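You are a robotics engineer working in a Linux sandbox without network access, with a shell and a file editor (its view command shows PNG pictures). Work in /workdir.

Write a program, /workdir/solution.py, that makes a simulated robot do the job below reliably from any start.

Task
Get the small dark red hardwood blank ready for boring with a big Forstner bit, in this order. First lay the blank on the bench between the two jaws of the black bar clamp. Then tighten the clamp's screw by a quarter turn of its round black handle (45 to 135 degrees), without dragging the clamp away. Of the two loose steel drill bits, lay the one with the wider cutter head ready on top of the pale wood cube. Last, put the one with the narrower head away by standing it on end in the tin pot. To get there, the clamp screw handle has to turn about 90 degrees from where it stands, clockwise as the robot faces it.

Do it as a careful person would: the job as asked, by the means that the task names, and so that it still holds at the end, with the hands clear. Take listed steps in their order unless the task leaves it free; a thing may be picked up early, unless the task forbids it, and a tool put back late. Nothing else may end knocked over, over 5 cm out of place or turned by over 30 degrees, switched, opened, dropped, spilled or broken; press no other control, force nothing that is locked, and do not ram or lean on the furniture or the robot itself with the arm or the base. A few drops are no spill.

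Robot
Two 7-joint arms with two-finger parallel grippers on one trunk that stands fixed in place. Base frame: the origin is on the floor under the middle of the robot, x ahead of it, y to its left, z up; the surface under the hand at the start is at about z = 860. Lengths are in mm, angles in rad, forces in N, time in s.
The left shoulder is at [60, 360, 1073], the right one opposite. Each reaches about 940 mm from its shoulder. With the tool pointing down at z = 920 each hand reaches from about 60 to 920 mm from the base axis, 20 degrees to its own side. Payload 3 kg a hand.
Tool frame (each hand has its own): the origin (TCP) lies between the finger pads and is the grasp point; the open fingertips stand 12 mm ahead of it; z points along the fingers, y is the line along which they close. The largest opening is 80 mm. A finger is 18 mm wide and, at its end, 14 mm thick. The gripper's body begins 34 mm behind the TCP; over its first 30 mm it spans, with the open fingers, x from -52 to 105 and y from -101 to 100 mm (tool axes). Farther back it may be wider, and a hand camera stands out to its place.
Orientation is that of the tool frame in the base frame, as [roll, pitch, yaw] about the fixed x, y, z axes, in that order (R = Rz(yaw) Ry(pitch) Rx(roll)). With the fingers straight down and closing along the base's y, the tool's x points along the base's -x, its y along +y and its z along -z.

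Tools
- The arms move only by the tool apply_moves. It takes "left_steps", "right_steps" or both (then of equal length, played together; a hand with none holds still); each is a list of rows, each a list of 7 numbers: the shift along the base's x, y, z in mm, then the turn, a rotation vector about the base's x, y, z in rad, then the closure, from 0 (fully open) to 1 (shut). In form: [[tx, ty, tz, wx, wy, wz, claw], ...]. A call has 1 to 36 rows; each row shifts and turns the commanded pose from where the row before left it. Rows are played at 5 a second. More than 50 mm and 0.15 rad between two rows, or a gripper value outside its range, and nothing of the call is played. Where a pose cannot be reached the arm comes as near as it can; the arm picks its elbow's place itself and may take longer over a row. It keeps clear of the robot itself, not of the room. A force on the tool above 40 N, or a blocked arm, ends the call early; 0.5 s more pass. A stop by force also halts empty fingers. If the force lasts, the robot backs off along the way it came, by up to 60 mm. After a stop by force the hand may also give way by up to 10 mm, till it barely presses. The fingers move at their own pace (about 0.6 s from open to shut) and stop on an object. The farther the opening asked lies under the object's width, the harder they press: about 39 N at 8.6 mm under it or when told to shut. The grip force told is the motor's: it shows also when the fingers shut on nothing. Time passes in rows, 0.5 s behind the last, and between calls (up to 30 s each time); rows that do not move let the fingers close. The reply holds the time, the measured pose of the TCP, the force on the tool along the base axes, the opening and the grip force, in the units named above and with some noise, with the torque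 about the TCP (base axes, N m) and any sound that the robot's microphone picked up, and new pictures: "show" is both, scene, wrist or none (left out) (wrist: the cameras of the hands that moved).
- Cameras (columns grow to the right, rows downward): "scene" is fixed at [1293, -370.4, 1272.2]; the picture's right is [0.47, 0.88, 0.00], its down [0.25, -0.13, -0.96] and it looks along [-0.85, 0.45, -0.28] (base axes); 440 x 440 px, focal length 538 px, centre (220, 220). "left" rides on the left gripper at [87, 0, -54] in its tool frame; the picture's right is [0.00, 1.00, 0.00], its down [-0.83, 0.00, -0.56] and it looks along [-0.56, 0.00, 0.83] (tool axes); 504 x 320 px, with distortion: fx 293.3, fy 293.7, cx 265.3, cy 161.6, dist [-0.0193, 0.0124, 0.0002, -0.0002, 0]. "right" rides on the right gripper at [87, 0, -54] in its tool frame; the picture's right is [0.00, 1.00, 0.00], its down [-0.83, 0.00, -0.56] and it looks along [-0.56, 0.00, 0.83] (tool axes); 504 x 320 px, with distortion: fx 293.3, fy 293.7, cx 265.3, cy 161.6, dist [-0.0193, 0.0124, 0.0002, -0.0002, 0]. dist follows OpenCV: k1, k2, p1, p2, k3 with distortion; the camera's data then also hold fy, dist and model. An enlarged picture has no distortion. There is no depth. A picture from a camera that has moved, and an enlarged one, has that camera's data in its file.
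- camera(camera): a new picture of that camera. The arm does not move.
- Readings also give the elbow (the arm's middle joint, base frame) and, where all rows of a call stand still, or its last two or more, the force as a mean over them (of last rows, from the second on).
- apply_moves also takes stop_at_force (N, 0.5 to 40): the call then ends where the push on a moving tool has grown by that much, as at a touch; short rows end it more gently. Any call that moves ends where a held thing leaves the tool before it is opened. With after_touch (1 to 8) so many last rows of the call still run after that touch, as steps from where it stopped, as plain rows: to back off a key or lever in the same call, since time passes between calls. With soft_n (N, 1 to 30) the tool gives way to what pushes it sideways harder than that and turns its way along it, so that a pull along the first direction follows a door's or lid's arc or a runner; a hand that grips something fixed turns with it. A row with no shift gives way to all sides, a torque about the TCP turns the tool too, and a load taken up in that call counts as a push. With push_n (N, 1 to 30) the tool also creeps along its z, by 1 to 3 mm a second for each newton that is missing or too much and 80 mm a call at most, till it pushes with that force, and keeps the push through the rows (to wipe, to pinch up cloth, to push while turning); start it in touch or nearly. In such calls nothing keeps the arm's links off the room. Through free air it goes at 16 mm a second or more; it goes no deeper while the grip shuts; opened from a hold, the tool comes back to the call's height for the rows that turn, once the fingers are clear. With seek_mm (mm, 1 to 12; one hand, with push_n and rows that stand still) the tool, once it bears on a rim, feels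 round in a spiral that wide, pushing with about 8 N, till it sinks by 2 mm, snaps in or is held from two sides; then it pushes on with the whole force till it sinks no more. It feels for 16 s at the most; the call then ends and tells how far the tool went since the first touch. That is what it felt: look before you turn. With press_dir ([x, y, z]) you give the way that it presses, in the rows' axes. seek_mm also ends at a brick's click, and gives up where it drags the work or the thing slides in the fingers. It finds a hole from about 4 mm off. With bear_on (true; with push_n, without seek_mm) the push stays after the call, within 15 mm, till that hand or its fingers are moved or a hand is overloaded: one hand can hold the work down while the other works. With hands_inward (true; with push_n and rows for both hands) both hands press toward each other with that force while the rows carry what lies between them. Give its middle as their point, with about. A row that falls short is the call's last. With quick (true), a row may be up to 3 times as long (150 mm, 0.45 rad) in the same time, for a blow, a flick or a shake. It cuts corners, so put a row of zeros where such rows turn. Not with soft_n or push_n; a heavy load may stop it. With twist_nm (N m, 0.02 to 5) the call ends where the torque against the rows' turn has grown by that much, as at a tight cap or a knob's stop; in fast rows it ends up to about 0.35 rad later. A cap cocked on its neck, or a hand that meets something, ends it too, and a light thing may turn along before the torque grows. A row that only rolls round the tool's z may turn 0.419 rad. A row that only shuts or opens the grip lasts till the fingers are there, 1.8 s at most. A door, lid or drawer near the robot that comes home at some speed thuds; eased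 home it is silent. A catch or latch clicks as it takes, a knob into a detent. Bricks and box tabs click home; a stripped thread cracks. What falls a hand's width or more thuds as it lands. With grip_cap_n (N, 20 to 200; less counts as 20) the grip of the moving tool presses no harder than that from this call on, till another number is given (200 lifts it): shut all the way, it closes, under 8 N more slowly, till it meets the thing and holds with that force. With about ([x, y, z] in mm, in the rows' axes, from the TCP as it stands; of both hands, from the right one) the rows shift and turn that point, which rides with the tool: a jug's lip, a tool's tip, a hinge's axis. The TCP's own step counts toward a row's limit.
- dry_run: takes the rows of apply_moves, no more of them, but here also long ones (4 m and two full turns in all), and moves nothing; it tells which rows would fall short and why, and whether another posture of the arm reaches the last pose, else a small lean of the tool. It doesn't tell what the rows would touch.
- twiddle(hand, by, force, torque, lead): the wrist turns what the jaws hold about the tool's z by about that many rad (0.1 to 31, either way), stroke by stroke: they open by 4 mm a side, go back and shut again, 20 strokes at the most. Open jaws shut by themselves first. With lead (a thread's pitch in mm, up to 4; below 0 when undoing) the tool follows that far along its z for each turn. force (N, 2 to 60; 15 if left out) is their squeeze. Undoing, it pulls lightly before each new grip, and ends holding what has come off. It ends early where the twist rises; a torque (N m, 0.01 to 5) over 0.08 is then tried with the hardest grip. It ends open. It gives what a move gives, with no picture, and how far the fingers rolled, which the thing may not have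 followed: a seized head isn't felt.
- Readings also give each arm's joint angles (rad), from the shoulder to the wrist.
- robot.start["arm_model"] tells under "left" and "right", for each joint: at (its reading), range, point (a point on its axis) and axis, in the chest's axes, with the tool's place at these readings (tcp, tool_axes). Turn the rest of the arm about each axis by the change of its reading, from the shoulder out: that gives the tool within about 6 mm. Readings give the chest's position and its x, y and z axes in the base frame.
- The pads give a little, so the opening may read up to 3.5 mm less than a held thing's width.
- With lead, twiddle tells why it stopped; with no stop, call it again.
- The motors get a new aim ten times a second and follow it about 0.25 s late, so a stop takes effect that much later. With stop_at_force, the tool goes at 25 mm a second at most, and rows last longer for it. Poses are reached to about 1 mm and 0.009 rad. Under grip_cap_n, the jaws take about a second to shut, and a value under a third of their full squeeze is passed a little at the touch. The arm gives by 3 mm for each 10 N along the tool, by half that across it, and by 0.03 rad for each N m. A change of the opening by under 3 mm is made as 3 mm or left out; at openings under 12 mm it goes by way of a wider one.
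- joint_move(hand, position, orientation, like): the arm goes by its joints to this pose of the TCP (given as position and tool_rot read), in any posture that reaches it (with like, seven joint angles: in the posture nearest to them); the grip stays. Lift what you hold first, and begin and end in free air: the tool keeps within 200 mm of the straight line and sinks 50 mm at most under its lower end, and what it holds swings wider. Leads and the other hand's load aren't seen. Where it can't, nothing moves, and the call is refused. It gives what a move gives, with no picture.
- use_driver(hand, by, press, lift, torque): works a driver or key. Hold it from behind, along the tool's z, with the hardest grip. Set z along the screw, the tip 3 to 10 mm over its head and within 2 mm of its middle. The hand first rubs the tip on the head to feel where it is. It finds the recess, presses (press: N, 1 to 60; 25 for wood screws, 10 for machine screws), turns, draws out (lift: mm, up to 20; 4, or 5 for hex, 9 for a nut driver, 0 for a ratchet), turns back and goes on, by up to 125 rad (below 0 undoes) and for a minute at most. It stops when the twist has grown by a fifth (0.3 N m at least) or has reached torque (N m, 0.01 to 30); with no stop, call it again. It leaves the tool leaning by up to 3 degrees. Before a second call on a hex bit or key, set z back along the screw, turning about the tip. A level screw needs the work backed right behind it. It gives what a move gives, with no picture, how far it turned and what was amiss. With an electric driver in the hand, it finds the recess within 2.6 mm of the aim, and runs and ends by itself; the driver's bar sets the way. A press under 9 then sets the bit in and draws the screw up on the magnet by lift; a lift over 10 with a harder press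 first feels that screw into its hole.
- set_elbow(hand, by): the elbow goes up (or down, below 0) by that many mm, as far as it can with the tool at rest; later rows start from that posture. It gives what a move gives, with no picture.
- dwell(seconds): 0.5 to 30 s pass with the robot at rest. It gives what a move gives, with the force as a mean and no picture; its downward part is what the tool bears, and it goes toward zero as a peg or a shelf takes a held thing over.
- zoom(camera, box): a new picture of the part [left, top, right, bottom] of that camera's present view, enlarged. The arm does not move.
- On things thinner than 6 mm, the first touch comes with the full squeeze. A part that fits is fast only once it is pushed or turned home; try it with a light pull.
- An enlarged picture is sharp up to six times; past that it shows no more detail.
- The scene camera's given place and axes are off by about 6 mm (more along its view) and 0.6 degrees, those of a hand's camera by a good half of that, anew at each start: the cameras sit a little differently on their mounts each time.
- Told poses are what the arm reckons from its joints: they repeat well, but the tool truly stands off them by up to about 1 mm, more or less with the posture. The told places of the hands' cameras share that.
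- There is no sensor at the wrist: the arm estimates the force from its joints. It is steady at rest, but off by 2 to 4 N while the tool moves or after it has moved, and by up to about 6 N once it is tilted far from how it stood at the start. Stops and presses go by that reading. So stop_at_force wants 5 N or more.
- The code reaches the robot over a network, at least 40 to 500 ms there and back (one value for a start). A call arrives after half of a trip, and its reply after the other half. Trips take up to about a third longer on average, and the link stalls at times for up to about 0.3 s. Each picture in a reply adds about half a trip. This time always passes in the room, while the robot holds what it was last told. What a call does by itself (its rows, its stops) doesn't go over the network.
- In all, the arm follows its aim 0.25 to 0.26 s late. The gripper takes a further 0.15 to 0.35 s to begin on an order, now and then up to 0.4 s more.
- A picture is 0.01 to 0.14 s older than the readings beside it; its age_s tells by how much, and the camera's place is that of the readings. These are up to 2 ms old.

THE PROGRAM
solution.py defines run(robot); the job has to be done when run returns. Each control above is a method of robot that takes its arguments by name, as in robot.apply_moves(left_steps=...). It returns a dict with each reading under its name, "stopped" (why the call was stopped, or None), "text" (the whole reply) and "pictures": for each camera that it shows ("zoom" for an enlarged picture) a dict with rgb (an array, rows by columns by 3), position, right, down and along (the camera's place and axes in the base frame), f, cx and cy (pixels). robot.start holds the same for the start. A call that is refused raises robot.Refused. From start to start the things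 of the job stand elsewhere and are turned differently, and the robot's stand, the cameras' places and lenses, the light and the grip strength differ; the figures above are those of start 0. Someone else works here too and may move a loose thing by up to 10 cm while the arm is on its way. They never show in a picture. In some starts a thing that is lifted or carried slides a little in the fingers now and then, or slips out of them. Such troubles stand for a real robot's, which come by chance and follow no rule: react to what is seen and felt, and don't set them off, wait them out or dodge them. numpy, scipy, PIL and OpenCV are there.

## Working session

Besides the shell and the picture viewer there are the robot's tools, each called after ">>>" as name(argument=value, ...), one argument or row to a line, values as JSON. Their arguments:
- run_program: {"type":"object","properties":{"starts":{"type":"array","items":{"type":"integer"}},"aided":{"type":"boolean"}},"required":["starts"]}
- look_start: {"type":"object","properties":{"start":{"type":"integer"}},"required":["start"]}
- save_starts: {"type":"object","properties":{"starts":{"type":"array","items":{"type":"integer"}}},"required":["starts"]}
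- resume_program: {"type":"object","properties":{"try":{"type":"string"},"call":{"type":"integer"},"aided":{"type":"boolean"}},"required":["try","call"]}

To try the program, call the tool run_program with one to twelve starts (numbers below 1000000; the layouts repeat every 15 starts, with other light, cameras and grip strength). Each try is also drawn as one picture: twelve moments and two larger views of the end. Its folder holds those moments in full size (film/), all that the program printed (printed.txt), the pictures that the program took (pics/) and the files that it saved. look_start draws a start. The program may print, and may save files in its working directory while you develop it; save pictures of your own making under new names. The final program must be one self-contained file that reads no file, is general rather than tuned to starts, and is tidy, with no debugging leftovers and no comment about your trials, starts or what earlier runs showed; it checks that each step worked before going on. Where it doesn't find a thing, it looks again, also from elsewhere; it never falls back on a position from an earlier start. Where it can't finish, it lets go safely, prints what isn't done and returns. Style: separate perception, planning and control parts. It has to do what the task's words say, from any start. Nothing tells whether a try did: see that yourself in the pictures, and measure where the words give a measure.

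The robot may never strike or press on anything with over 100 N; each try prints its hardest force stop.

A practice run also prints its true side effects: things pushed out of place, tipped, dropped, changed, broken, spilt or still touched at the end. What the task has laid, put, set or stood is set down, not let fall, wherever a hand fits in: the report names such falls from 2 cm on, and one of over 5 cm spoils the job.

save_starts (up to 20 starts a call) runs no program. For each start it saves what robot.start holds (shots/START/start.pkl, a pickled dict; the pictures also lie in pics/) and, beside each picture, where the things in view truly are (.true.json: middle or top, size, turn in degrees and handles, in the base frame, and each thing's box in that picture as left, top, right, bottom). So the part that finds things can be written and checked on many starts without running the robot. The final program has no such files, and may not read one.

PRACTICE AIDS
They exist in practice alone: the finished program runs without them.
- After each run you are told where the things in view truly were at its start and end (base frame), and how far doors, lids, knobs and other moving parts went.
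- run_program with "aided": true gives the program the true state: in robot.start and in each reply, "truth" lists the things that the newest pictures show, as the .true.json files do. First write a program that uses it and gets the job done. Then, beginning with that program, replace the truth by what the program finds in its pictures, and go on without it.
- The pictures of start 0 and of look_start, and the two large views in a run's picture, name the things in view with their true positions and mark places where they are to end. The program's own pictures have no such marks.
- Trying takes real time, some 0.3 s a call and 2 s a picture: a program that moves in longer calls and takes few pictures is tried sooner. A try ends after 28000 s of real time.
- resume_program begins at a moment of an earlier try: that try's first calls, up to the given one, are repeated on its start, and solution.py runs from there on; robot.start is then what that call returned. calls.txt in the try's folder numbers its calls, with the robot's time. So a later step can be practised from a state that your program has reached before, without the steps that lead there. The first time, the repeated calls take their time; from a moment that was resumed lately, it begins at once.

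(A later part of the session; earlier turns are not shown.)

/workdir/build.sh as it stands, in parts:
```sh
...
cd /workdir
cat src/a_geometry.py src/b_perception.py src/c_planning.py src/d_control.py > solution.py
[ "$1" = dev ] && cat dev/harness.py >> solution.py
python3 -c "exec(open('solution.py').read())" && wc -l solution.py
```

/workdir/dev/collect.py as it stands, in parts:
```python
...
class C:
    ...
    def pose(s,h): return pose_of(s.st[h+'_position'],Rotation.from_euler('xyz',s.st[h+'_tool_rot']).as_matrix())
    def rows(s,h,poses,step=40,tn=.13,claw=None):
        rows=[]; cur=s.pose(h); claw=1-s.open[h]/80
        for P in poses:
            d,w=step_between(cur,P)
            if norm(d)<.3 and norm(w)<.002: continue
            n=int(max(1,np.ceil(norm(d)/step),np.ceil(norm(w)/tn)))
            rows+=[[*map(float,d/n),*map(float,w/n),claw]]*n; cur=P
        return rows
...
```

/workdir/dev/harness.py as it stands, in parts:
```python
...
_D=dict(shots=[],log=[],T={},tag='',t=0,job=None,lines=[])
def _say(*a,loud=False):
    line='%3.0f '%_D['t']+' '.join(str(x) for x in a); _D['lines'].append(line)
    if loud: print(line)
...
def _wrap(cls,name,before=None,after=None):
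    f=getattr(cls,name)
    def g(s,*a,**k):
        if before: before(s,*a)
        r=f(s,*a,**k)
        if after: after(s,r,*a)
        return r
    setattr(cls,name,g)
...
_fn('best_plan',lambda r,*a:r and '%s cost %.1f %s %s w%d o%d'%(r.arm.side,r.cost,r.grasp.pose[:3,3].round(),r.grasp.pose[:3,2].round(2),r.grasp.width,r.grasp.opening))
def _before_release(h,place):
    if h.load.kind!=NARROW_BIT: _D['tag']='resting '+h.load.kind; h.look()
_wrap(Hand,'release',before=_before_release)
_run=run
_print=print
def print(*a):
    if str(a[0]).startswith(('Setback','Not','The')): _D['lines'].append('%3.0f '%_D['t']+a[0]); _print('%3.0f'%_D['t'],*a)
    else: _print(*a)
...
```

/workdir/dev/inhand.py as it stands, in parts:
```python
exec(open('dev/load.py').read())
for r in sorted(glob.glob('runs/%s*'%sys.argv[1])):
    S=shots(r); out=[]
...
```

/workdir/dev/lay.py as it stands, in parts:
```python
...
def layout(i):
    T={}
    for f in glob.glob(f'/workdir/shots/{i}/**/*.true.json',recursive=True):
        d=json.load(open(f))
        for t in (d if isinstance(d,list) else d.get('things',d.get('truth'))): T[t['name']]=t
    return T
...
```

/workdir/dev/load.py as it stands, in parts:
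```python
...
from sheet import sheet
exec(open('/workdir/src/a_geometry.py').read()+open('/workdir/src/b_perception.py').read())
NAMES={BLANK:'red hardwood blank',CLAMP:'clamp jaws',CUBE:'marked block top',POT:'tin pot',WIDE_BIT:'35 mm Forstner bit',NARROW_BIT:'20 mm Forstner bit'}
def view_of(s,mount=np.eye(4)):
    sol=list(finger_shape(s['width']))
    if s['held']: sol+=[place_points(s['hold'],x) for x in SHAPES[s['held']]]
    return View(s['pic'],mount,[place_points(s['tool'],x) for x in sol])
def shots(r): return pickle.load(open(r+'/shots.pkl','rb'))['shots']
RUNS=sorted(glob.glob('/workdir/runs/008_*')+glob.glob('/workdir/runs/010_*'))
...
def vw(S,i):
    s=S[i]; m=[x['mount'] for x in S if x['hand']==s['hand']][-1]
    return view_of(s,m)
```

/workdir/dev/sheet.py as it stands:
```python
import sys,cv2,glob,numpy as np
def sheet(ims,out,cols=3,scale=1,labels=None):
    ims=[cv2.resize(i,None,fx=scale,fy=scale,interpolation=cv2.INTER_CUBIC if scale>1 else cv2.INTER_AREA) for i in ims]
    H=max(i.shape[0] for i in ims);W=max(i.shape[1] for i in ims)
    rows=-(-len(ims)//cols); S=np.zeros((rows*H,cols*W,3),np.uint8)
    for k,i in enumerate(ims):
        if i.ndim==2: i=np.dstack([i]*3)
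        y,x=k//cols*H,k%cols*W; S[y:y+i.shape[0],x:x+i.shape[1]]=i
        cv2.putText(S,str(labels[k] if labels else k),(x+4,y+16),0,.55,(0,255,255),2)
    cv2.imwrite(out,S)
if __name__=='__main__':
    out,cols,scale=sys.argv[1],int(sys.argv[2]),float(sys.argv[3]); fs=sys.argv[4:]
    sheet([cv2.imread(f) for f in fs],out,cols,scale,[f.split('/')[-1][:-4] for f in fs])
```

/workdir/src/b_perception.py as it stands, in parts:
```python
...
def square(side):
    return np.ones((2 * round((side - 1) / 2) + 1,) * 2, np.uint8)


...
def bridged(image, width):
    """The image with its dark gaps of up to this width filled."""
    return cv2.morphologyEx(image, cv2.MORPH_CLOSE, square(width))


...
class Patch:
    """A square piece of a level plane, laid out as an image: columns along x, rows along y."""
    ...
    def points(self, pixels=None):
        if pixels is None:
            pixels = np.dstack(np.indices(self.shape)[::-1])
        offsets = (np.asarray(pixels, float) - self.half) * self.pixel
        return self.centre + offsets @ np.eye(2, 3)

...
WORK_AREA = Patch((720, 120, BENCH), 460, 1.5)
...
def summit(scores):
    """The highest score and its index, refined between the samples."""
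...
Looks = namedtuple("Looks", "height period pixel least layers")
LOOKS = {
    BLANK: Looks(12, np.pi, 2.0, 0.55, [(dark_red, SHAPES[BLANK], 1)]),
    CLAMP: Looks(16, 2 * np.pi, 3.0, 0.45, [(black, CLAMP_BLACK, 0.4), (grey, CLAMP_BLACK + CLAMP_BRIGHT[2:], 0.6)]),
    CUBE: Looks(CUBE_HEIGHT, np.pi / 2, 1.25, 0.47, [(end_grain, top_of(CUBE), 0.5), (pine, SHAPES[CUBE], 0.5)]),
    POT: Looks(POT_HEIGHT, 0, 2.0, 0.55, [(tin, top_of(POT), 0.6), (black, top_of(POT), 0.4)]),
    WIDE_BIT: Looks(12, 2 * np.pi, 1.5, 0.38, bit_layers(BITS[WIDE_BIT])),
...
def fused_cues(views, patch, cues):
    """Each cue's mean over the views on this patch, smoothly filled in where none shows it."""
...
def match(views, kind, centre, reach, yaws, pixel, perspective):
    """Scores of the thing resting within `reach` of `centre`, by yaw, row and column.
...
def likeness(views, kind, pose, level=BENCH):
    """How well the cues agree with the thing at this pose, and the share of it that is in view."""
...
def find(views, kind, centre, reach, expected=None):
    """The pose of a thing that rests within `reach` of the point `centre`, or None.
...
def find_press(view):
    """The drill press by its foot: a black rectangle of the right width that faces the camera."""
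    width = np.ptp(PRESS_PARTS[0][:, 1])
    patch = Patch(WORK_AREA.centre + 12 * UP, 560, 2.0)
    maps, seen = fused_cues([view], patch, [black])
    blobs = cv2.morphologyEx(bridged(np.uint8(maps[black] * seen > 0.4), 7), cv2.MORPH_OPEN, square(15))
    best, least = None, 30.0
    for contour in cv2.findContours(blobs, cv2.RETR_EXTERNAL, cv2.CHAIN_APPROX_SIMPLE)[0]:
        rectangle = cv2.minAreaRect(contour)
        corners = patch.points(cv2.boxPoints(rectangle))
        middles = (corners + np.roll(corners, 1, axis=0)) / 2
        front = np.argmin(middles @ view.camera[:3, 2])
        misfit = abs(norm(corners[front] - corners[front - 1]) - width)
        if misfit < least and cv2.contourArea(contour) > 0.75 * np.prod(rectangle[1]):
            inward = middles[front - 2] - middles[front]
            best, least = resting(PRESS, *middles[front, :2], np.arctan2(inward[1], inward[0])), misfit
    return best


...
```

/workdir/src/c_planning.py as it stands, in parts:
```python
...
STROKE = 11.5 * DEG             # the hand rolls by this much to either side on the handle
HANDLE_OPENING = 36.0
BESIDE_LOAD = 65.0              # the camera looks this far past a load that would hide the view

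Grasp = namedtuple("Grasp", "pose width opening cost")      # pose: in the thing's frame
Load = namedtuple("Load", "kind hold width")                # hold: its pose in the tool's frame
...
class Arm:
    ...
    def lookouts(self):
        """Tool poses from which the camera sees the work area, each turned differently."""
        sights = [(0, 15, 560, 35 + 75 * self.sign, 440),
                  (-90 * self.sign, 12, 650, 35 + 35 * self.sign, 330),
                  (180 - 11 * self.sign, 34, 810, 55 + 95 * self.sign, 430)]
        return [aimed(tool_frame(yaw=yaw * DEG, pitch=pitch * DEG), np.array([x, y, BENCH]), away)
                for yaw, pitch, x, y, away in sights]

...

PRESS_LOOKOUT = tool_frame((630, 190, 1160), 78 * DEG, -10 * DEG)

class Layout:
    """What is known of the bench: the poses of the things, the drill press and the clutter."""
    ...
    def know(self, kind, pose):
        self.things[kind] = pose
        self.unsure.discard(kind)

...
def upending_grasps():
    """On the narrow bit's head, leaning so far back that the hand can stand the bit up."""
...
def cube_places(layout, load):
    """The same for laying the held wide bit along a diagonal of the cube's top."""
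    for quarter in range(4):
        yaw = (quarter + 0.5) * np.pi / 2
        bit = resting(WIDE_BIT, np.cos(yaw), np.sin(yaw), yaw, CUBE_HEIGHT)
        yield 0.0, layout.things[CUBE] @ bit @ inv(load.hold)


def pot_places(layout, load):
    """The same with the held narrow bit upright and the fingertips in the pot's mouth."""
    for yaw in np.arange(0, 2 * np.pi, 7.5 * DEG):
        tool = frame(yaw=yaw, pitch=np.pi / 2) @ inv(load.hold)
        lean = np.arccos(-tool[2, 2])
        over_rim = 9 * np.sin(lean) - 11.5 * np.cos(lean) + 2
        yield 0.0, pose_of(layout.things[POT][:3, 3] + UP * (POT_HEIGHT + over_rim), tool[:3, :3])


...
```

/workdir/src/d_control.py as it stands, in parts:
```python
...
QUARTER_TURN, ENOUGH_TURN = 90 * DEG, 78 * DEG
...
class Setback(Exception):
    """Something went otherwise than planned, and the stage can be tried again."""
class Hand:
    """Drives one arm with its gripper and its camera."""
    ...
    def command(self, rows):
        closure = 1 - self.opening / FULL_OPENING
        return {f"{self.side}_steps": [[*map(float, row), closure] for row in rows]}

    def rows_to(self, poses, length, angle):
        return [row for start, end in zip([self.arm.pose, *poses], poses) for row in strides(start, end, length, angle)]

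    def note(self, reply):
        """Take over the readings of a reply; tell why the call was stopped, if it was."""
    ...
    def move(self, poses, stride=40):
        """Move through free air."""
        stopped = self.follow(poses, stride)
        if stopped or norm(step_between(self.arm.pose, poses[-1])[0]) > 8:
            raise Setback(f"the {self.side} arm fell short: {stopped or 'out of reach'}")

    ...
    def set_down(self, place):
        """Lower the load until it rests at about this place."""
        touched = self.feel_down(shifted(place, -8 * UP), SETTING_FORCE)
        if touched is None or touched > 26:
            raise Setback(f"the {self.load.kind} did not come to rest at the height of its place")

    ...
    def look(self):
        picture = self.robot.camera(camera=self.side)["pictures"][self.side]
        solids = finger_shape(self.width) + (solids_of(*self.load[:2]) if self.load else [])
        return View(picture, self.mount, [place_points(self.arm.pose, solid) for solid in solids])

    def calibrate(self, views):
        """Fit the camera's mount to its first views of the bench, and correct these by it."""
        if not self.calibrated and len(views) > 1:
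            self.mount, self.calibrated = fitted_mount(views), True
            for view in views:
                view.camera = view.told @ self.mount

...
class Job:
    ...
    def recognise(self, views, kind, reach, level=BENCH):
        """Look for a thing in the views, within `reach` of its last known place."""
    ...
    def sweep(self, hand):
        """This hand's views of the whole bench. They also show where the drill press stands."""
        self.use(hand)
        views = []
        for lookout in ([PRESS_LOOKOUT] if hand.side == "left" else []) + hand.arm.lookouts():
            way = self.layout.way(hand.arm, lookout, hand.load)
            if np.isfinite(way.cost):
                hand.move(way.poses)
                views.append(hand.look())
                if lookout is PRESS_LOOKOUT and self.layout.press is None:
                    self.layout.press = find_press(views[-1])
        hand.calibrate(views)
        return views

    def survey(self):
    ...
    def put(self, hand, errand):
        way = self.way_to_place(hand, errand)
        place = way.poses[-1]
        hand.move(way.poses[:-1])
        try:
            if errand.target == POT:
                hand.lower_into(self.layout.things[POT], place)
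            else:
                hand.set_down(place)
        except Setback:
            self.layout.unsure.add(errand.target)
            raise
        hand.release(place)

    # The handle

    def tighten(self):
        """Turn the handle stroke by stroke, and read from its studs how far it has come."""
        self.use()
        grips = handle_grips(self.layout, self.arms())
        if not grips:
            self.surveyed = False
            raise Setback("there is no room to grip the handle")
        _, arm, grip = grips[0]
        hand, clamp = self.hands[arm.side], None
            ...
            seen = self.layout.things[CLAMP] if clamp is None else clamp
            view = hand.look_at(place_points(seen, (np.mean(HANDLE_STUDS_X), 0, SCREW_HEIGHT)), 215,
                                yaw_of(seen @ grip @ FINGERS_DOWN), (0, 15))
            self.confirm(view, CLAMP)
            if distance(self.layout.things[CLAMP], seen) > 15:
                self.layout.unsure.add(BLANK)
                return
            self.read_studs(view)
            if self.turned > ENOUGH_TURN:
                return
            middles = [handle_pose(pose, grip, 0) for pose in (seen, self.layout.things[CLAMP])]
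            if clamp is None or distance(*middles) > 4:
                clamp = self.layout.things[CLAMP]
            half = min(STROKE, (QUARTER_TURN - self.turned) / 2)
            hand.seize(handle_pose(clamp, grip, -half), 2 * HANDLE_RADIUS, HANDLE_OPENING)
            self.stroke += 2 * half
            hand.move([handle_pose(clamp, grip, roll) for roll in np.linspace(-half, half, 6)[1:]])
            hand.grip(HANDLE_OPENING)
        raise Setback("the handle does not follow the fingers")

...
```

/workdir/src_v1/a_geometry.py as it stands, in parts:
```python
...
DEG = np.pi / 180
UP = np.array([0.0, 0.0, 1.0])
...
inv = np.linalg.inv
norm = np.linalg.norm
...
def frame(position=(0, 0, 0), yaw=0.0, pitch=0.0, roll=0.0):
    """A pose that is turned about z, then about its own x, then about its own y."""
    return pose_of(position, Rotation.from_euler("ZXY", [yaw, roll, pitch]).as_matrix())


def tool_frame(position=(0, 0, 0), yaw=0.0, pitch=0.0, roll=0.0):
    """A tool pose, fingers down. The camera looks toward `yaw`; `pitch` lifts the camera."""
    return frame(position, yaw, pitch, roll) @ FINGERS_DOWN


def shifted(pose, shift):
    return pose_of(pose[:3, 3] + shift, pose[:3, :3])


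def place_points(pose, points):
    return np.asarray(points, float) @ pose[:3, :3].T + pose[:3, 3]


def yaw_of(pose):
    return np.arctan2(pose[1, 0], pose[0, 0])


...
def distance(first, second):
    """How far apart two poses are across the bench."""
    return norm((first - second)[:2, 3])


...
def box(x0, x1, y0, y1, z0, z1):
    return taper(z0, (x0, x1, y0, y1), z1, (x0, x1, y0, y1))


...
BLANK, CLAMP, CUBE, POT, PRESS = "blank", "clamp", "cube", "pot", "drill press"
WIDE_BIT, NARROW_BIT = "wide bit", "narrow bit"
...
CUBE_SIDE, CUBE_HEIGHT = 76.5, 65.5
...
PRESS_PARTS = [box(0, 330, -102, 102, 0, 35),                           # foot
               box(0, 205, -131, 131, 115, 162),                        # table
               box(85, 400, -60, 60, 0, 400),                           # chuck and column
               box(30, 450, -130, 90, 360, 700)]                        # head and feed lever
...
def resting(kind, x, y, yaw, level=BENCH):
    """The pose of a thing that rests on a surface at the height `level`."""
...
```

View /tmp/a.png

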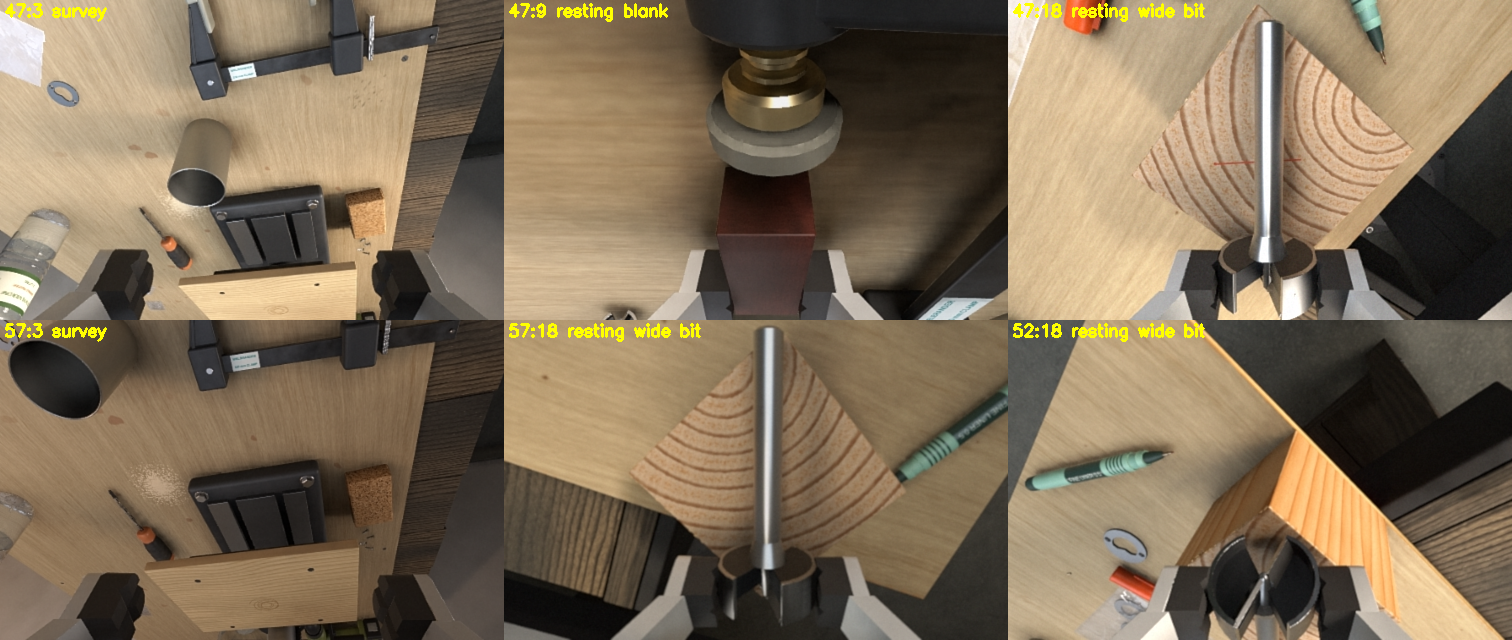

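```bash
cd /workdir && cat > dev/moved.py <<'E'
exec(open('dev/load.py').read())
for r in sorted(glob.glob('runs/%s*'%sys.argv[1])):
    if not os.path.exists(r+'/shots.pkl'): continue
    D=pickle.load(open(r+'/shots.pkl','rb')); S=D['shots']; T={t['name']:t for t in D['start'].get('truth',[])} if 'start' in D else {}; touched=set(); out=[]
    for i,s in enumerate(S):
        if s['held']: touched.add(NAMES[s['held']])
        for n,t in s['truth'].items():
            if n in T and n not in touched and 'plate' not in n:
                d=np.subtract(t.get('centre',t.get('top')),T[n].get('centre',T[n].get('top')))
                if norm(d)>8: out.append((i,s['tag'],n,d))
            T[n]=t
    if out: print(r[-7:],out)
E
python3 dev/moved.py '0[01]'; cat > dev/press.py <<'E'
exec(open('dev/load.py').read())
LOOKS[PRESS]=Looks(12,2*np.pi,4.0,0,[(black,[box(0,float(sys.argv[1]),-102,102,0,25)],1)])
def fp(view):
    heading = np.arctan2(*view.camera[1::-1, 2])
    yaws = heading + np.arange(-45, 46, 3) * DEG
    scores, places = match([view], PRESS, WORK_AREA.centre + (0, 250, 0), 300, yaws, 4.0, False)
    score, (index, row, column) = summit(scores)
    return score,places.points((column,row))[:2],yaws[int(round(index))]/DEG
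for r in sorted(glob.glob('runs/01[234]*')):
    S=shots(r); v=view_of(S[3]); t=time.time(); sc,p,y=fp(v); c=next((s['truth']['Forstner bit']['centre'] for s in S if 'Forstner bit' in s['truth']),None)
    old=find_press(v)
    print(r[-7:],'%.2f'%sc,p.round(),round(y),c and (p-c[:2]).round(),old is not None and old[:2,3].round(),'%.1fs'%(time.time()-t),'away: %.2f'%max(fp(view_of(S[i]))[0] for i in (0,1)))
E
python3 dev/press.py 200
```

```text
start34 0.73 [693. 367.] 90 [   3. -133.] [694. 374.] 0.7s away: 0.24
start30 0.71 [643. 541.] 91 None [641. 476.] 0.8s away: 0.25
start31 0.69 [701. 467.] 90 [ 11. -83.] [702. 432.] 0.8s away: 0.19
start33 0.85 [747. 378.] 90 [   7. -122.] [746. 376.] 0.7s away: 0.23
start35 0.69 [645. 522.] 90 [  5. -78.] [643. 472.] 0.6s away: 0.13
start37 0.73 [691. 452.] 90 None [690. 426.] 0.8s away: 0.21
start39 0.76 [741. 448.] 90 [   1. -102.] [741. 428.] 0.9s away: 0.25
start41 0.85 [645. 383.] 91 [   5. -117.] [643. 382.] 0.7s away: 0.21
start43 0.81 [744. 373.] 90 [   4. -127.] [742. 376.] 1.0s away: 0.22
start35 0.68 [645. 521.] 90 [  5. -79.] [643. 472.] 0.7s away: 0.12
start39 0.75 [741. 449.] 90 [   1. -101.] [741. 428.] 0.8s away: 0.23
start44 0.65 [756. 552.] 90 None [754. 482.] 0.9s away: 0.21
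start45 0.69 [634. 552.] 90 None [632. 482.] 0.8s away: 0.24
start47 0.68 [698. 544.] 90 [  8. -56.] False 1.1s away: 0.21
start52 0.72 [695. 453.] 90 None [694. 424.] 0.9s away: 0.21
start55 0.70 [647. 462.] 90 None [646. 430.] 0.7s away: 0.22
start57 0.85 [695. 379.] 90 [   5. -121.] [696. 378.] 1.0s away: 0.21Traceback (most recent call last):
  File "/workdir/dev/moved.py", line 4, in <module>
    D=pickle.load(open(r+'/shots.pkl','rb')); S=D['shots']; T={t['name']:t for t in D['start'].get('truth',[])} if 'start' in D else {}; touched=set(); out=[]
                                                ~^^^^^^^^^
TypeError: list indices must be integers or slices, not str
```

```bash
cd /workdir && python3 dev/moved.py '0{08,10,12,13,14}' ; python3 dev/moved.py '01[0234]'; python3 dev/moved.py '008'; python3 dev/press.py 330
```

```text
start34 0.49 [694. 234.] 90 [   4. -266.] [694. 374.] 1.5s away: 0.16
start30 0.63 [644. 413.] 91 None [641. 476.] 1.2s away: 0.14
start31 0.56 [701. 338.] 90 [  11. -212.] [702. 432.] 0.9s away: 0.15
start33 0.50 [748. 248.] 90 [   8. -252.] [746. 376.] 1.0s away: 0.15
start35 0.56 [645. 474.] 90 [   5. -126.] [643. 472.] 0.9s away: 0.11
start37 0.57 [692. 325.] 90 None [690. 426.] 0.8s away: 0.15
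start39 0.54 [741. 322.] 90 [   1. -228.] [741. 428.] 0.8s away: 0.18
start41 0.51 [646. 254.] 91 [   6. -246.] [643. 382.] 0.8s away: 0.12
start43 0.50 [744. 241.] 90 [   4. -259.] [742. 376.] 1.4s away: 0.15
start35 0.55 [645. 393.] 90 [   5. -207.] [643. 472.] 1.2s away: 0.11
start39 0.53 [741. 323.] 90 [   1. -227.] [741. 428.] 1.6s away: 0.17
start44 0.60 [756. 482.] 90 None [754. 482.] 1.2s away: 0.14
start45 0.63 [634. 424.] 90 None [632. 482.] 1.2s away: 0.13
start47 0.64 [699. 416.] 90 [   9. -184.] False 0.9s away: 0.16
start52 0.56 [695. 325.] 90 None [694. 424.] 1.3s away: 0.16
start55 0.55 [648. 333.] 90 None [646. 430.] 1.3s away: 0.14
start57 0.48 [695. 379.] 90 [   5. -121.] [696. 378.] 1.3s away: 0.15
```

```bash
cd /workdir && cat > dev/press.py <<'E'
exec(open('dev/load.py').read())
def fp(view,side,fill=.75):
    width = np.ptp(PRESS_PARTS[0][:, 1])
    patch = Patch(WORK_AREA.centre + 12 * UP, 560, 2.0)
    maps, seen = fused_cues([view], patch, [black])
    blobs = cv2.morphologyEx(bridged(np.uint8(maps[black] * seen > 0.4), 7), cv2.MORPH_OPEN, square(side))
    best, least = None, 30.0
    for contour in cv2.findContours(blobs, cv2.RETR_EXTERNAL, cv2.CHAIN_APPROX_SIMPLE)[0]:
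        rectangle = cv2.minAreaRect(contour)
        corners = patch.points(cv2.boxPoints(rectangle))
        middles = (corners + np.roll(corners, 1, axis=0)) / 2
        front = np.argmin(middles @ view.camera[:3, 2])
        misfit = abs(norm(corners[front] - corners[front - 1]) - width)
        if misfit < least and cv2.contourArea(contour) > 0.75 * np.prod(rectangle[1]):
            inward = middles[front - 2] - middles[front]
            best, least = resting(PRESS, *middles[front, :2], np.arctan2(inward[1], inward[0])), misfit
    return best is not None and '%s %.0f %.0f'%(best[:2,3].round(),yaw_of(best)/DEG,least)
for r in sorted(glob.glob('runs/01[234]*')):
    S=shots(r); v=view_of(S[3]); print(r[-7:],[fp(v,s) for s in (15,31,45,55)],[fp(view_of(S[i]),45) for i in (0,1,2,4,5,6)])
E
python3 dev/press.py
```

```text
start34 ['[694. 374.] 90 0', '[694. 376.] 90 0', '[693. 376.] 90 2', '[694. 376.] 90 4'] [False, False, False, False, False, False]
start30 ['[641. 476.] 90 2', '[641. 478.] 90 2', '[641. 478.] 90 2', '[642. 478.] 90 0'] [False, False, '[ 756. -291.] 0 26', False, False, False]
start31 ['[702. 432.] 90 4', '[702. 432.] 90 4', '[701. 432.] 90 2', '[701. 434.] 90 2'] [False, False, False, False, False, False]
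start33 ['[746. 376.] 90 4', '[746. 376.] 90 4', '[746. 376.] 90 4', '[747. 376.] 90 2'] [False, False, False, False, False, False]
start35 ['[643. 472.] 90 2', '[644. 472.] 90 4', '[644. 472.] 90 4', '[645. 472.] 90 6'] [False, False, '[1082. -293.] 180 22', False, False, False]
start37 ['[690. 426.] 90 0', '[690. 426.] 90 0', '[690. 426.] 90 0', '[690. 428.] 90 0'] [False, False, False, False, False, False]
start39 ['[741. 428.] 90 2', '[741. 430.] 90 2', '[741. 432.] 90 2', '[741. 434.] 90 2'] [False, False, False, False, False, False]
start41 ['[643. 382.] 90 2', '[643. 382.] 90 2', '[644. 382.] 90 0', '[644. 382.] 90 0'] [False, False, False, False, False, False]
start43 ['[742. 376.] 90 0', '[742. 376.] 90 0', '[742. 376.] 90 0', '[743. 376.] 90 2'] [False, False, False, False, False, False]
start35 ['[643. 472.] 90 2', '[644. 472.] 90 4', '[644. 472.] 90 4', '[645. 472.] 90 6'] [False, False, '[1080. -292.] 180 24', False, False, False]
start39 ['[741. 428.] 90 2', '[741. 430.] 90 2', '[742. 430.] 90 0', '[742. 430.] 90 0'] [False, False, False, False, False, False]
start44 ['[754. 482.] 90 8', '[755. 482.] 90 6', '[755. 482.] 90 6', '[754. 482.] 90 4'] [False, False, False, '[ 350. -137.] 0 10', False, False]
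start45 ['[632. 482.] 90 4', '[632. 482.] 90 4', '[632. 482.] 90 4', '[633. 484.] 90 2'] [False, False, '[ 908. -290.] 180 24', False, False, False]
start47 [False, False, '[696. 484.] 90 4', '[697. 484.] 90 2'] [False, False, '[1082. -287.] 180 18', '[ 350. -107.] 0 10', False, False]
start52 ['[694. 424.] 90 4', '[694. 426.] 90 4', '[694. 426.] 90 0', '[694. 426.] 90 0'] [False, False, False, False, False, False]
start55 ['[646. 430.] 90 4', '[645. 430.] 90 2', '[645. 430.] 90 2', '[646. 430.] 90 0'] [False, False, False, False, False, False]
start57 ['[696. 378.] 90 4', '[696. 378.] 90 4', '[695. 378.] 90 2', '[695. 378.] 90 2'] [False, False, False, False, False, False]
```

```bash
cd /workdir && python3 - <<'E'
def sub(path,pairs):
    s=open(path).read()
    for a,b in pairs:
        assert s.count(a)==1,(path,a,s.count(a))
        s=s.replace(a,b)
    open(path,'w').write(s)
sub('src/b_perception.py',[('cv2.MORPH_OPEN, square(15))','cv2.MORPH_OPEN, square(55))')])
sub('src/c_planning.py',[
('PRESS_LOOKOUT = tool_frame((630, 190, 1160), 78 * DEG, -10 * DEG)',
 'PRESS_LOOKOUTS = [tool_frame((x, 190, 1160), yaw * DEG, -10 * DEG) for x, yaw in ((630, 78), (760, 100), (520, 65))]'),
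('resting(WIDE_BIT, np.cos(yaw), np.sin(yaw), yaw, CUBE_HEIGHT)','resting(WIDE_BIT, -2 * np.cos(yaw), -2 * np.sin(yaw), yaw, CUBE_HEIGHT)'),
('frame(yaw=yaw, pitch=np.pi / 2) @ inv(load.hold)','frame(yaw=yaw, pitch=np.pi / 2 - DROOP) @ inv(load.hold)'),
('HANDLE_OPENING = 36.0\n','HANDLE_OPENING = 36.0\nDROOP = 2 * DEG                 # a bit that is held by its head sags by about this much\n'),
])
sub('src/d_control.py',[
('''        views = []
        for lookout in ([PRESS_LOOKOUT] if hand.side == "left" else []) + hand.arm.lookouts():
            way = self.layout.way(hand.arm, lookout, hand.load)
            if np.isfinite(way.cost):
                hand.move(way.poses)
                views.append(hand.look())
                if lookout is PRESS_LOOKOUT and self.layout.press is None:
                    self.layout.press = find_press(views[-1])
        hand.calibrate(views)
''','''        views = []
        if hand.side == "left":
            for view in hand.tour(PRESS_LOOKOUTS):
                views.append(view)
                if self.layout.press is None:
                    self.layout.press = find_press(view)
                if self.layout.press is not None:
                    break
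        views += hand.tour(hand.arm.lookouts())
        hand.calibrate(views)
'''),
('''    def calibrate(self, views):''','''    def tour(self, lookouts):
        """The views from those of these tool poses to which there is a clear way."""
        for lookout in lookouts:
            way = self.layout.way(self.arm, lookout, self.load)
            if np.isfinite(way.cost):
                self.move(way.poses)
                yield self.look()

    def calibrate(self, views):'''),
('''            if self.turned > ENOUGH_TURN:
                return
''','''            if self.turned > ENOUGH_TURN:
                self.layout.unsure |= {CLAMP, BLANK}
                return
'''),
('''                hand.set_down(place)
        except''','''                hand.set_down(place)
            if errand.target == CUBE:
                self.check_support(hand.look())
        except'''),
('''    # The handle

''','''    def check_support(self, view):
        """Make sure that the cube has not been moved off centre under the bit that rests on it."""
        expected = self.layout.things[CUBE]
        if self.recognise([view], CUBE, 60) and distance(self.layout.things[CUBE], expected) > 12:
            raise Setback("the cube is not squarely under the bit")
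        self.layout.know(CUBE, expected)

    # The handle

'''),
])
sub('dev/plantest.py',[('[PRESS_LOOKOUT]','PRESS_LOOKOUTS')])
sub('dev/harness.py',[("""def _before_release(h,place):
    if h.load.kind!=NARROW_BIT: _D['tag']='resting '+h.load.kind; h.look()
_wrap(Hand,'release',before=_before_release)
""","")])
E
./build.sh; python3 - <<'E'
exec(open('dev/load.py').read())
exec(open('src/c_planning.py').read())
g=next(upending_grasps()); load=Load(NARROW_BIT,inv(g.pose),20); L=Layout(); L.things[POT]=resting(POT,800,0,0)
c,p=next(pot_places(L,load)); print('lean',np.degrees(np.arccos(-p[2,2])),p[:3,3],place_points(p@load.hold,[(45.5,0,0),(-39,0,0)]))
rng=np.random.default_rng(0)
for r in sorted(glob.glob('runs/014*')):
    S=shots(r); i=[i for i,s in enumerate(S) if s['tag']=='resting wide bit'][0]; v=vw(S,i); E=S[i]['things'][CUBE]; t=S[i]['truth'][NAMES[CUBE]]['top']
    out=[]
    for k in range(3):
        X=E if k==0 else shifted(E,np.r_[rng.uniform(-35,35,2),0])
        t0=time.time(); P=find([v],CUBE,X[:3,3],60,X); out.append(None if P is None else (P[:2,3]-t[:2]).round(1))
    print(r[-7:],(E[:2,3]-t[:2]).round(1),out,np.round(likeness([v],CUBE,E),2),'%.1fs'%(time.time()-t0))
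E
```

```text
1626 solution.py
lean 53.999999999999986 [800.           0.         962.52162255] [[796.77076414  -0.         872.96630715]
 [793.82175667  -0.         957.41483203]]
start35 [-0.2 -1.5] [array([ 0.6, -1. ]), array([ 0.6, -1. ]), array([ 0.5, -0.9])] [0.9  0.65] 2.4s
start39 [ 0.  -1.2] [None, None, None] [0.   0.01] 4.3s
start44 [3.4 0.3] [array([ 0.6, -1.7]), array([ 0.6, -1.9]), array([ 0.7, -1.8])] [0.78 0.66] 2.2s
start45 [ 0.1 -1.3] [array([-0.9, -0.2]), array([-0.9, -0.2]), array([ 1.7, -0.8])] [0.93 0.65] 1.6s
start47 [0.8 0.1] [array([ 1.7, -1.7]), array([ 1.8, -1.5]), array([ 1.7, -1.7])] [0.82 0.66] 1.1s
start52 [-0.9 -0.2] [None, None, None] [0.   0.01] 2.9s
start55 [-0.7 -0.9] [array([-1.2, -0.1]), array([-1. , -0.1]), array([-1.1, -0.1])] [0.92 0.65] 2.3s
start57 [4.7 2.4] [array([ 3.3, -1.6]), array([ 3.3, -1.6]), array([ 3.3, -1.7])] [0.8  0.65] 1.2s
```

```bash
cd /workdir && cat > dev/faults.py <<'E'

# ---- fault injection (development only)
MODE=set('@MODE@'.split(','))
_F=dict(rng=None,done=set())
def _rng(robot=None):
    if _F['rng'] is None: _F['rng']=np.random.default_rng(int(np.sum(robot.start['pictures']['left']['rgb'],dtype=np.int64)))
    return _F['rng']
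_follow=Hand.follow
def _slipping(h,poses,stride=40,**o):
    rng=_rng(h.robot)
    if 'slip' in MODE and h.load and not o and ('slip',h.load.kind) not in _F['done'] and rng.random()<.45:
        _F['done'].add(('slip',h.load.kind)); rows=h.rows_to(poses,stride,.13); n=min(36,int(rng.integers(1,len(rows)+1))) if rows else 0
        h.parked=False
        if n: h.note(h.robot.apply_moves(**h.command(rows[:n])))
        _say('INJECT slip',h.load.kind,h.arm.pose[:3,3].round(),loud=True)
        h.opening=h.load.width+6; h.robot.apply_moves(**h.command([np.zeros(6)]*2)); h.opening=0
        return h.note(h.robot.apply_moves(**h.command([np.zeros(6)]*2))) or 'slipped'
    return _follow(h,poses,stride,**o)
Hand.follow=_slipping
def _displace(job,kind,tag,lo,hi):
    if (tag,kind) in _F['done'] or kind not in job.layout.things: return
    _F['done'].add((tag,kind)); rng=_rng(job.robot); a=rng.uniform(0,6.28); d=rng.uniform(lo,hi)*np.array([np.cos(a),np.sin(a),0]); P=job.layout.things[kind]
    job.layout.things[kind]=shifted(P@frame(yaw=rng.uniform(-.5,.5)*(tag=='early')*(kind!=CLAMP)),d); _say('INJECT',tag,kind,d.round(),loud=True)
if 'early' in MODE:
    _wrap(Job,'close_in',before=lambda j,h,e,g:_displace(j,e.kind,'early',50,100))
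    _wrap(Job,'deliver',before=lambda j:j.errand.target and _displace(j,j.errand.target,'early',50,100))
if 'late' in MODE:
    _wrap(Job,'close_in',after=lambda j,r,h,e,g:_displace(j,e.kind,'late',15,45))
    _wrap(Job,'put',before=lambda j,h,e:e.target and _displace(j,e.target,'late',20,50))
E
cat > build.sh <<'E'
#!/bin/sh
cd /workdir
cat src/a_geometry.py src/b_perception.py src/c_planning.py src/d_control.py > solution.py
[ "$1" = dev ] && cat dev/harness.py >> solution.py
[ -n "$2" ] && sed "s/@MODE@/$2/" dev/faults.py >> solution.py
python3 -c "exec(open('solution.py').read())" && wc -l solution.py
E
./build.sh dev slip
```

```text
1729 solution.py
```

>>> run_program(
  starts=[61,63,68,71],
  aided=true,
)

```text
start 61: the program ran to its end; ended at 435 s after 156 calls; force stops 0; side effects: none; picture: runs/015_start61/film.png
truly, at the start (base frame, mm): red hardwood blank middle [643.0, -46.0, 870.0], turned -102.0 degrees; clamp jaws top [635.0, 136.0, 859.0], turned 180.0 degrees; clamp screw handle middle [477.0, 134.0, 874.0], turned to 0.0 degrees (shut 0.0, open 2880.0); 35 mm Forstner bit middle [558.0, 8.0, 872.0], turned -90.0 degrees; marked block top top [515.0, -106.0, 925.0], turned -118.0 degrees; 20 mm Forstner bit middle [763.0, 39.0, 868.0], turned -90.0 degrees; tin pot middle [848.0, 280.0, 910.0], turned -159.0 degrees; clamp release tab middle [523.0, 187.0, 875.0], turned to -0.0 degrees (shut 0.0, open 7.0); sliding jaw middle [549.0, 180.0, 875.0], slid to -0.0 (shut 100.0, open -60.0); marked wood block middle [515.0, -106.0, 893.0], turned -118.0 degrees; swivel pad middle [578.0, 134.0, 874.0], slid to 0.0 (shut -1.0, open 25.0); speed dial middle [697.0, 489.0, 1284.0], turned to -55.0 degrees (shut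 -55.0, open 55.0); bar clamp middle [587.0, 166.0, 875.0], turned 180.0 degrees; drill press power switch middle [669.0, 496.0, 1338.0], turned to -14.0 degrees (shut -14.0, open 14.0); green marker middle [568.0, -207.0, 866.0], turned -118.0 degrees; opener plate middle [627.0, -157.0, 861.0], turned -70.0 degrees
truly, at the end (base frame, mm): red hardwood blank middle [636.0, 132.0, 870.0], turned -1.0 degrees; clamp jaws top [635.0, 141.0, 859.0], turned -179.0 degrees; clamp screw handle middle [478.0, 135.0, 874.0], turned to 88.1 degrees (shut 0.0, open 2880.0); 35 mm Forstner bit middle [516.0, -106.0, 938.0], turned -33.0 degrees; marked block top top [516.0, -106.0, 925.0], turned -118.0 degrees; 20 mm Forstner bit middle [857.0, 277.0, 909.0], turned 158.0 degrees; tin pot middle [848.0, 279.0, 910.0], turned -159.0 degrees; drill press power switch middle [669.0, 496.0, 1338.0], turned to -14.0 degrees (shut -14.0, open 14.0); speed dial middle [697.0, 489.0, 1284.0], turned to -55.0 degrees (shut -55.0, open 55.0); Forstner bit middle [690.0, 550.0, 1179.0], turned to 0.0 degrees (shut 0.0, open 360.0); sanding block middle [515.0, 520.0, 875.0], turned -84.0 degrees; drill quill middle [690.0, 550.0, 1274.0], slid to -0.0 (shut 0.0, open 60.0); drill press lamp switch middle [711.0, 496.0, 1342.0], turned to -14.0 degrees (shut -14.0, open 14.0); clamp release tab middle [522.0, 190.0, 875.0], turned to -0.0 degrees (shut 0.0, open 7.0); table crank middle [593.0, 685.0, 1017.0], turned to -0.0 degrees (shut -180.0, open 2700.0); drill table middle [689.0, 557.0, 1000.0], slid to -0.0 (shut -4.0, open 60.0)
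truly, parts that move: clamp screw handle turns from 0 (shut) to 2880 (open) degrees: 0 at the start, 0 to 88.1 on the way, 88.1 at the end; clamp release tab turns from 0 (shut) to 7 (open) degrees: -0 at the start, -0 to -0 on the way, -0 at the end; sliding jaw slides from 100 (shut) to -60 (open) mm: -0 at the start, -0.2 to -0 on the way, -0.2 at the end; swivel pad slides from -1 (shut) to 25 (open) mm: 0 at the start, 0 to 0.7 on the way, 0.7 at the end; speed dial turns from -55 (shut) to 55 (open) degrees: -55 at the start, -55 to -55 on the way, -55 at the end; drill press power switch turns from -14 (shut) to 14 (open) degrees: -14 at the start, -14 to -14 on the way, -14 at the end; Forstner bit turns from 0 (shut) to 360 (open) degrees: 0 at the start, 0 to 0 on the way, 0 at the end; drill quill slides from 0 (shut) to 60 (open) mm: -0 at the start, -0 to -0 on the way, -0 at the end
 98 INJECT slip blank [634. -14. 992.]
 99 TEXT '0.0, 1.0, 0.0], [0.0, 0.0, 1.0]]\nheard: thud'
101 Setback: the blank has slipped out of the fingers.
252 INJECT slip wide bit [ 475. -119. 1000.]
255 Setback: the wide bit has slipped out of the fingers.
290 INJECT slip narrow bit [721.  50. 945.]
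293 Setback: the narrow bit has slipped out of the fingers.
435 The job is done.

start 63: the program ran to its end; ended at 356 s after 142 calls; force stops 0; side effects: none; picture: runs/015_start63/film.png
truly, at the start (base frame, mm): red hardwood blank middle [698.0, -45.0, 870.0], turned 89.0 degrees; clamp jaws top [685.0, 86.0, 859.0], turned 180.0 degrees; clamp screw handle middle [527.0, 84.0, 874.0], turned to 0.0 degrees (shut 0.0, open 2880.0); 35 mm Forstner bit middle [608.0, -42.0, 872.0], turned -90.0 degrees; marked block top top [565.0, -156.0, 925.0], turned -118.0 degrees; 20 mm Forstner bit middle [813.0, -11.0, 868.0], turned -90.0 degrees; tin pot middle [848.0, 79.0, 910.0], turned -81.0 degrees; marked wood block middle [565.0, -156.0, 893.0], turned -118.0 degrees; clamp release tab middle [573.0, 137.0, 875.0], turned to -0.0 degrees (shut 0.0, open 7.0); sliding jaw middle [599.0, 130.0, 875.0], slid to -0.0 (shut 100.0, open -60.0); drill table middle [739.0, 507.0, 1000.0], slid to -0.0 (shut -4.0, open 60.0); green marker middle [618.0, -257.0, 866.0], turned -118.0 degrees; bar clamp middle [637.0, 116.0, 875.0], turned 180.0 degrees; swivel pad middle [628.0, 83.0, 874.0], slid to 0.0 (shut -1.0, open 25.0); sanding block middle [565.0, 470.0, 875.0], turned -84.0 degrees; opener plate middle [677.0, -207.0, 861.0], turned -70.0 degrees
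truly, at the end (base frame, mm): red hardwood blank middle [682.0, 85.0, 870.0], turned -1.0 degrees; clamp jaws top [686.0, 91.0, 859.0], turned -179.0 degrees; clamp screw handle middle [529.0, 85.0, 874.0], turned to 89.3 degrees (shut 0.0, open 2880.0); 35 mm Forstner bit middle [566.0, -157.0, 938.0], turned 48.0 degrees; marked block top top [565.0, -156.0, 925.0], turned -118.0 degrees; 20 mm Forstner bit middle [851.0, 78.0, 909.0], turned 142.0 degrees; tin pot middle [848.0, 79.0, 910.0], turned -81.0 degrees; marked wood block middle [565.0, -156.0, 893.0], turned -118.0 degrees
truly, parts that move: clamp screw handle turns from 0 (shut) to 2880 (open) degrees: 0 at the start, 0 to 89.3 on the way, 89.3 at the end; clamp release tab turns from 0 (shut) to 7 (open) degrees: -0 at the start, -0 to -0 on the way, -0 at the end; sliding jaw slides from 100 (shut) to -60 (open) mm: -0 at the start, -0 to 0.3 on the way, 0.3 at the end; drill table slides from -4 (shut) to 60 (open) mm: -0 at the start, -0 to -0 on the way, -0 at the end; swivel pad slides from -1 (shut) to 25 (open) mm: 0 at the start, 0 to 0.7 on the way, 0.7 at the end
 91 INJECT slip blank [698. -47. 970.]
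 94 Setback: the blank has slipped out of the fingers.
239 INJECT slip wide bit [ 566.  -58. 1008.]
240 TEXT '0.0, 1.0, 0.0], [0.0, 0.0, 1.0]]\nheard: thud'
242 Setback: the wide bit has slipped out of the fingers.
356 The job is done.

start 68: the program ran to its end; ended at 369 s after 139 calls; force stops 0; side effects: none; picture: runs/015_start68/film.png
truly, at the start (base frame, mm): red hardwood blank middle [643.0, 7.0, 870.0], turned -63.0 degrees; clamp jaws top [636.0, 152.0, 859.0], turned 177.0 degrees; clamp screw handle middle [478.0, 157.0, 874.0], turned to 0.0 degrees (shut 0.0, open 2880.0); 35 mm Forstner bit middle [558.0, -42.0, 872.0], turned -90.0 degrees; marked block top top [541.0, -156.0, 925.0], turned 154.0 degrees; 20 mm Forstner bit middle [763.0, -11.0, 868.0], turned -90.0 degrees; tin pot middle [827.0, 186.0, 910.0], turned -48.0 degrees; Forstner bit middle [690.0, 500.0, 1179.0], turned to 0.0 degrees (shut 0.0, open 360.0); clamp release tab middle [526.0, 209.0, 875.0], turned to -0.0 degrees (shut 0.0, open 7.0); sliding jaw middle [552.0, 201.0, 875.0], slid to -0.0 (shut 100.0, open -60.0); marked wood block middle [541.0, -156.0, 893.0], turned 154.0 degrees; drill table middle [689.0, 507.0, 1000.0], slid to -0.0 (shut -4.0, open 60.0); green marker middle [568.0, -257.0, 866.0], turned -118.0 degrees; opener plate middle [627.0, -207.0, 861.0], turned -70.0 degrees; orange marker cap middle [656.0, -173.0, 866.0], turned -169.0 degrees; swivel pad middle [579.0, 152.0, 874.0], slid to 0.0 (shut -1.0, open 25.0)
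truly, at the end (base frame, mm): red hardwood blank middle [635.0, 149.0, 870.0], turned 179.0 degrees; clamp jaws top [634.0, 156.0, 859.0], turned 178.0 degrees; clamp screw handle middle [477.0, 159.0, 874.0], turned to 93.1 degrees (shut 0.0, open 2880.0); 35 mm Forstner bit middle [544.0, -157.0, 937.0], turned -42.0 degrees; marked block top top [541.0, -156.0, 925.0], turned 154.0 degrees; 20 mm Forstner bit middle [832.0, 186.0, 909.0], turned 149.0 degrees; tin pot middle [827.0, 186.0, 910.0], turned -48.0 degrees; clamp release tab middle [524.0, 211.0, 875.0], turned to -0.0 degrees (shut 0.0, open 7.0); green marker middle [568.0, -257.0, 866.0], turned -118.0 degrees; sliding jaw middle [550.0, 203.0, 875.0], slid to 0.1 (shut 100.0, open -60.0); marked wood block middle [541.0, -156.0, 893.0], turned 154.0 degrees
truly, parts that move: clamp screw handle turns from 0 (shut) to 2880 (open) degrees: 0 at the start, 0 to 93.1 on the way, 93.1 at the end; Forstner bit turns from 0 (shut) to 360 (open) degrees: 0 at the start, 0 to 0 on the way, 0 at the end; clamp release tab turns from 0 (shut) to 7 (open) degrees: -0 at the start, -0 to -0 on the way, -0 at the end; sliding jaw slides from 100 (shut) to -60 (open) mm: -0 at the start, -0 to 0.3 on the way, 0.1 at the end; drill table slides from -4 (shut) to 60 (open) mm: -0 at the start, -0 to -0 on the way, -0 at the end; swivel pad slides from -1 (shut) to 25 (open) mm: 0 at the start, 0 to 0.8 on the way, 0.8 at the end
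 94 INJECT slip blank [643.   8. 990.]
 96 TEXT '0.0, 1.0, 0.0], [0.0, 0.0, 1.0]]\nheard: thud'
 97 Setback: the blank has slipped out of the fingers.
291 INJECT slip narrow bit [720.   0. 990.]
292 TEXT '0.0, 1.0, 0.0], [0.0, 0.0, 1.0]]\nheard: thud'
294 Setback: the narrow bit has slipped out of the fingers.
369 The job is done.

start 71: the program ran to its end; ended at 351 s after 140 calls; force stops 0; side effects: none; picture: runs/015_start71/film.png
truly, at the start (base frame, mm): red hardwood blank middle [585.0, -52.0, 870.0], turned -70.0 degrees; clamp jaws top [585.0, 86.0, 859.0], turned 180.0 degrees; clamp screw handle middle [427.0, 84.0, 874.0], turned to 0.0 degrees (shut 0.0, open 2880.0); 35 mm Forstner bit middle [508.0, -42.0, 872.0], turned -90.0 degrees; marked block top top [506.0, -144.0, 925.0], turned -95.0 degrees; 20 mm Forstner bit middle [713.0, -11.0, 868.0], turned -90.0 degrees; tin pot middle [801.0, 244.0, 910.0], turned -155.0 degrees; Forstner bit middle [640.0, 500.0, 1179.0], turned to 0.0 degrees (shut 0.0, open 360.0); marked wood block middle [506.0, -144.0, 893.0], turned -95.0 degrees; orange marker cap middle [606.0, -173.0, 866.0], turned -169.0 degrees; opener plate middle [577.0, -207.0, 861.0], turned -70.0 degrees; opener plate middle [653.0, -103.0, 863.0], turned 110.0 degrees; opener plate middle [663.0, -157.0, 863.0], turned -20.0 degrees; green marker middle [518.0, -257.0, 866.0], turned -118.0 degrees; opener plate middle [699.0, -132.0, 863.0], turned -130.0 degrees; parts bag middle [709.0, -128.0, 862.0]
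truly, at the end (base frame, mm): red hardwood blank middle [586.0, 84.0, 870.0], turned 1.0 degrees; clamp jaws top [585.0, 87.0, 859.0], turned 180.0 degrees; clamp screw handle middle [428.0, 84.0, 874.0], turned to 91.9 degrees (shut 0.0, open 2880.0); 35 mm Forstner bit middle [506.0, -146.0, 937.0], turned -110.0 degrees; marked block top top [506.0, -144.0, 925.0], turned -95.0 degrees; 20 mm Forstner bit middle [804.0, 245.0, 909.0], turned 165.0 degrees; tin pot middle [801.0, 244.0, 910.0], turned -155.0 degrees; sanding block middle [465.0, 470.0, 875.0], turned -84.0 degrees; drill table middle [639.0, 507.0, 1000.0], slid to -0.0 (shut -4.0, open 60.0); green marker middle [518.0, -257.0, 866.0], turned -118.0 degrees; marked wood block middle [506.0, -144.0, 893.0], turned -95.0 degrees; clamp release tab middle [473.0, 138.0, 875.0], turned to -0.0 degrees (shut 0.0, open 7.0); sliding jaw middle [500.0, 131.0, 875.0], slid to 0.5 (shut 100.0, open -60.0)
truly, parts that move: clamp screw handle turns from 0 (shut) to 2880 (open) degrees: 0 at the start, 0 to 92.3 on the way, 91.9 at the end; Forstner bit turns from 0 (shut) to 360 (open) degrees: 0 at the start, 0 to 0 on the way, 0 at the end; swivel pad slides from -1 (shut) to 25 (open) mm: 0 at the start, 0 to 0.8 on the way, 0.8 at the end; sliding jaw slides from 100 (shut) to -60 (open) mm: -0 at the start, -0 to 0.8 on the way, 0.5 at the end; clamp release tab turns from 0 (shut) to 7 (open) degrees: -0 at the start, -0 to -0 on the way, -0 at the end; drill table slides from -4 (shut) to 60 (open) mm: -0 at the start, -0 to -0 on the way, -0 at the end
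199 INJECT slip wide bit [473. -22. 910.]
202 Setback: the wide bit has slipped out of the fingers.
271 INJECT slip narrow bit [670.   2. 968.]
272 TEXT '0.0, 1.0, 0.0], [0.0, 0.0, 1.0]]\nheard: thud'
274 Setback: the narrow bit has slipped out of the fingers.
351 The job is done.
```

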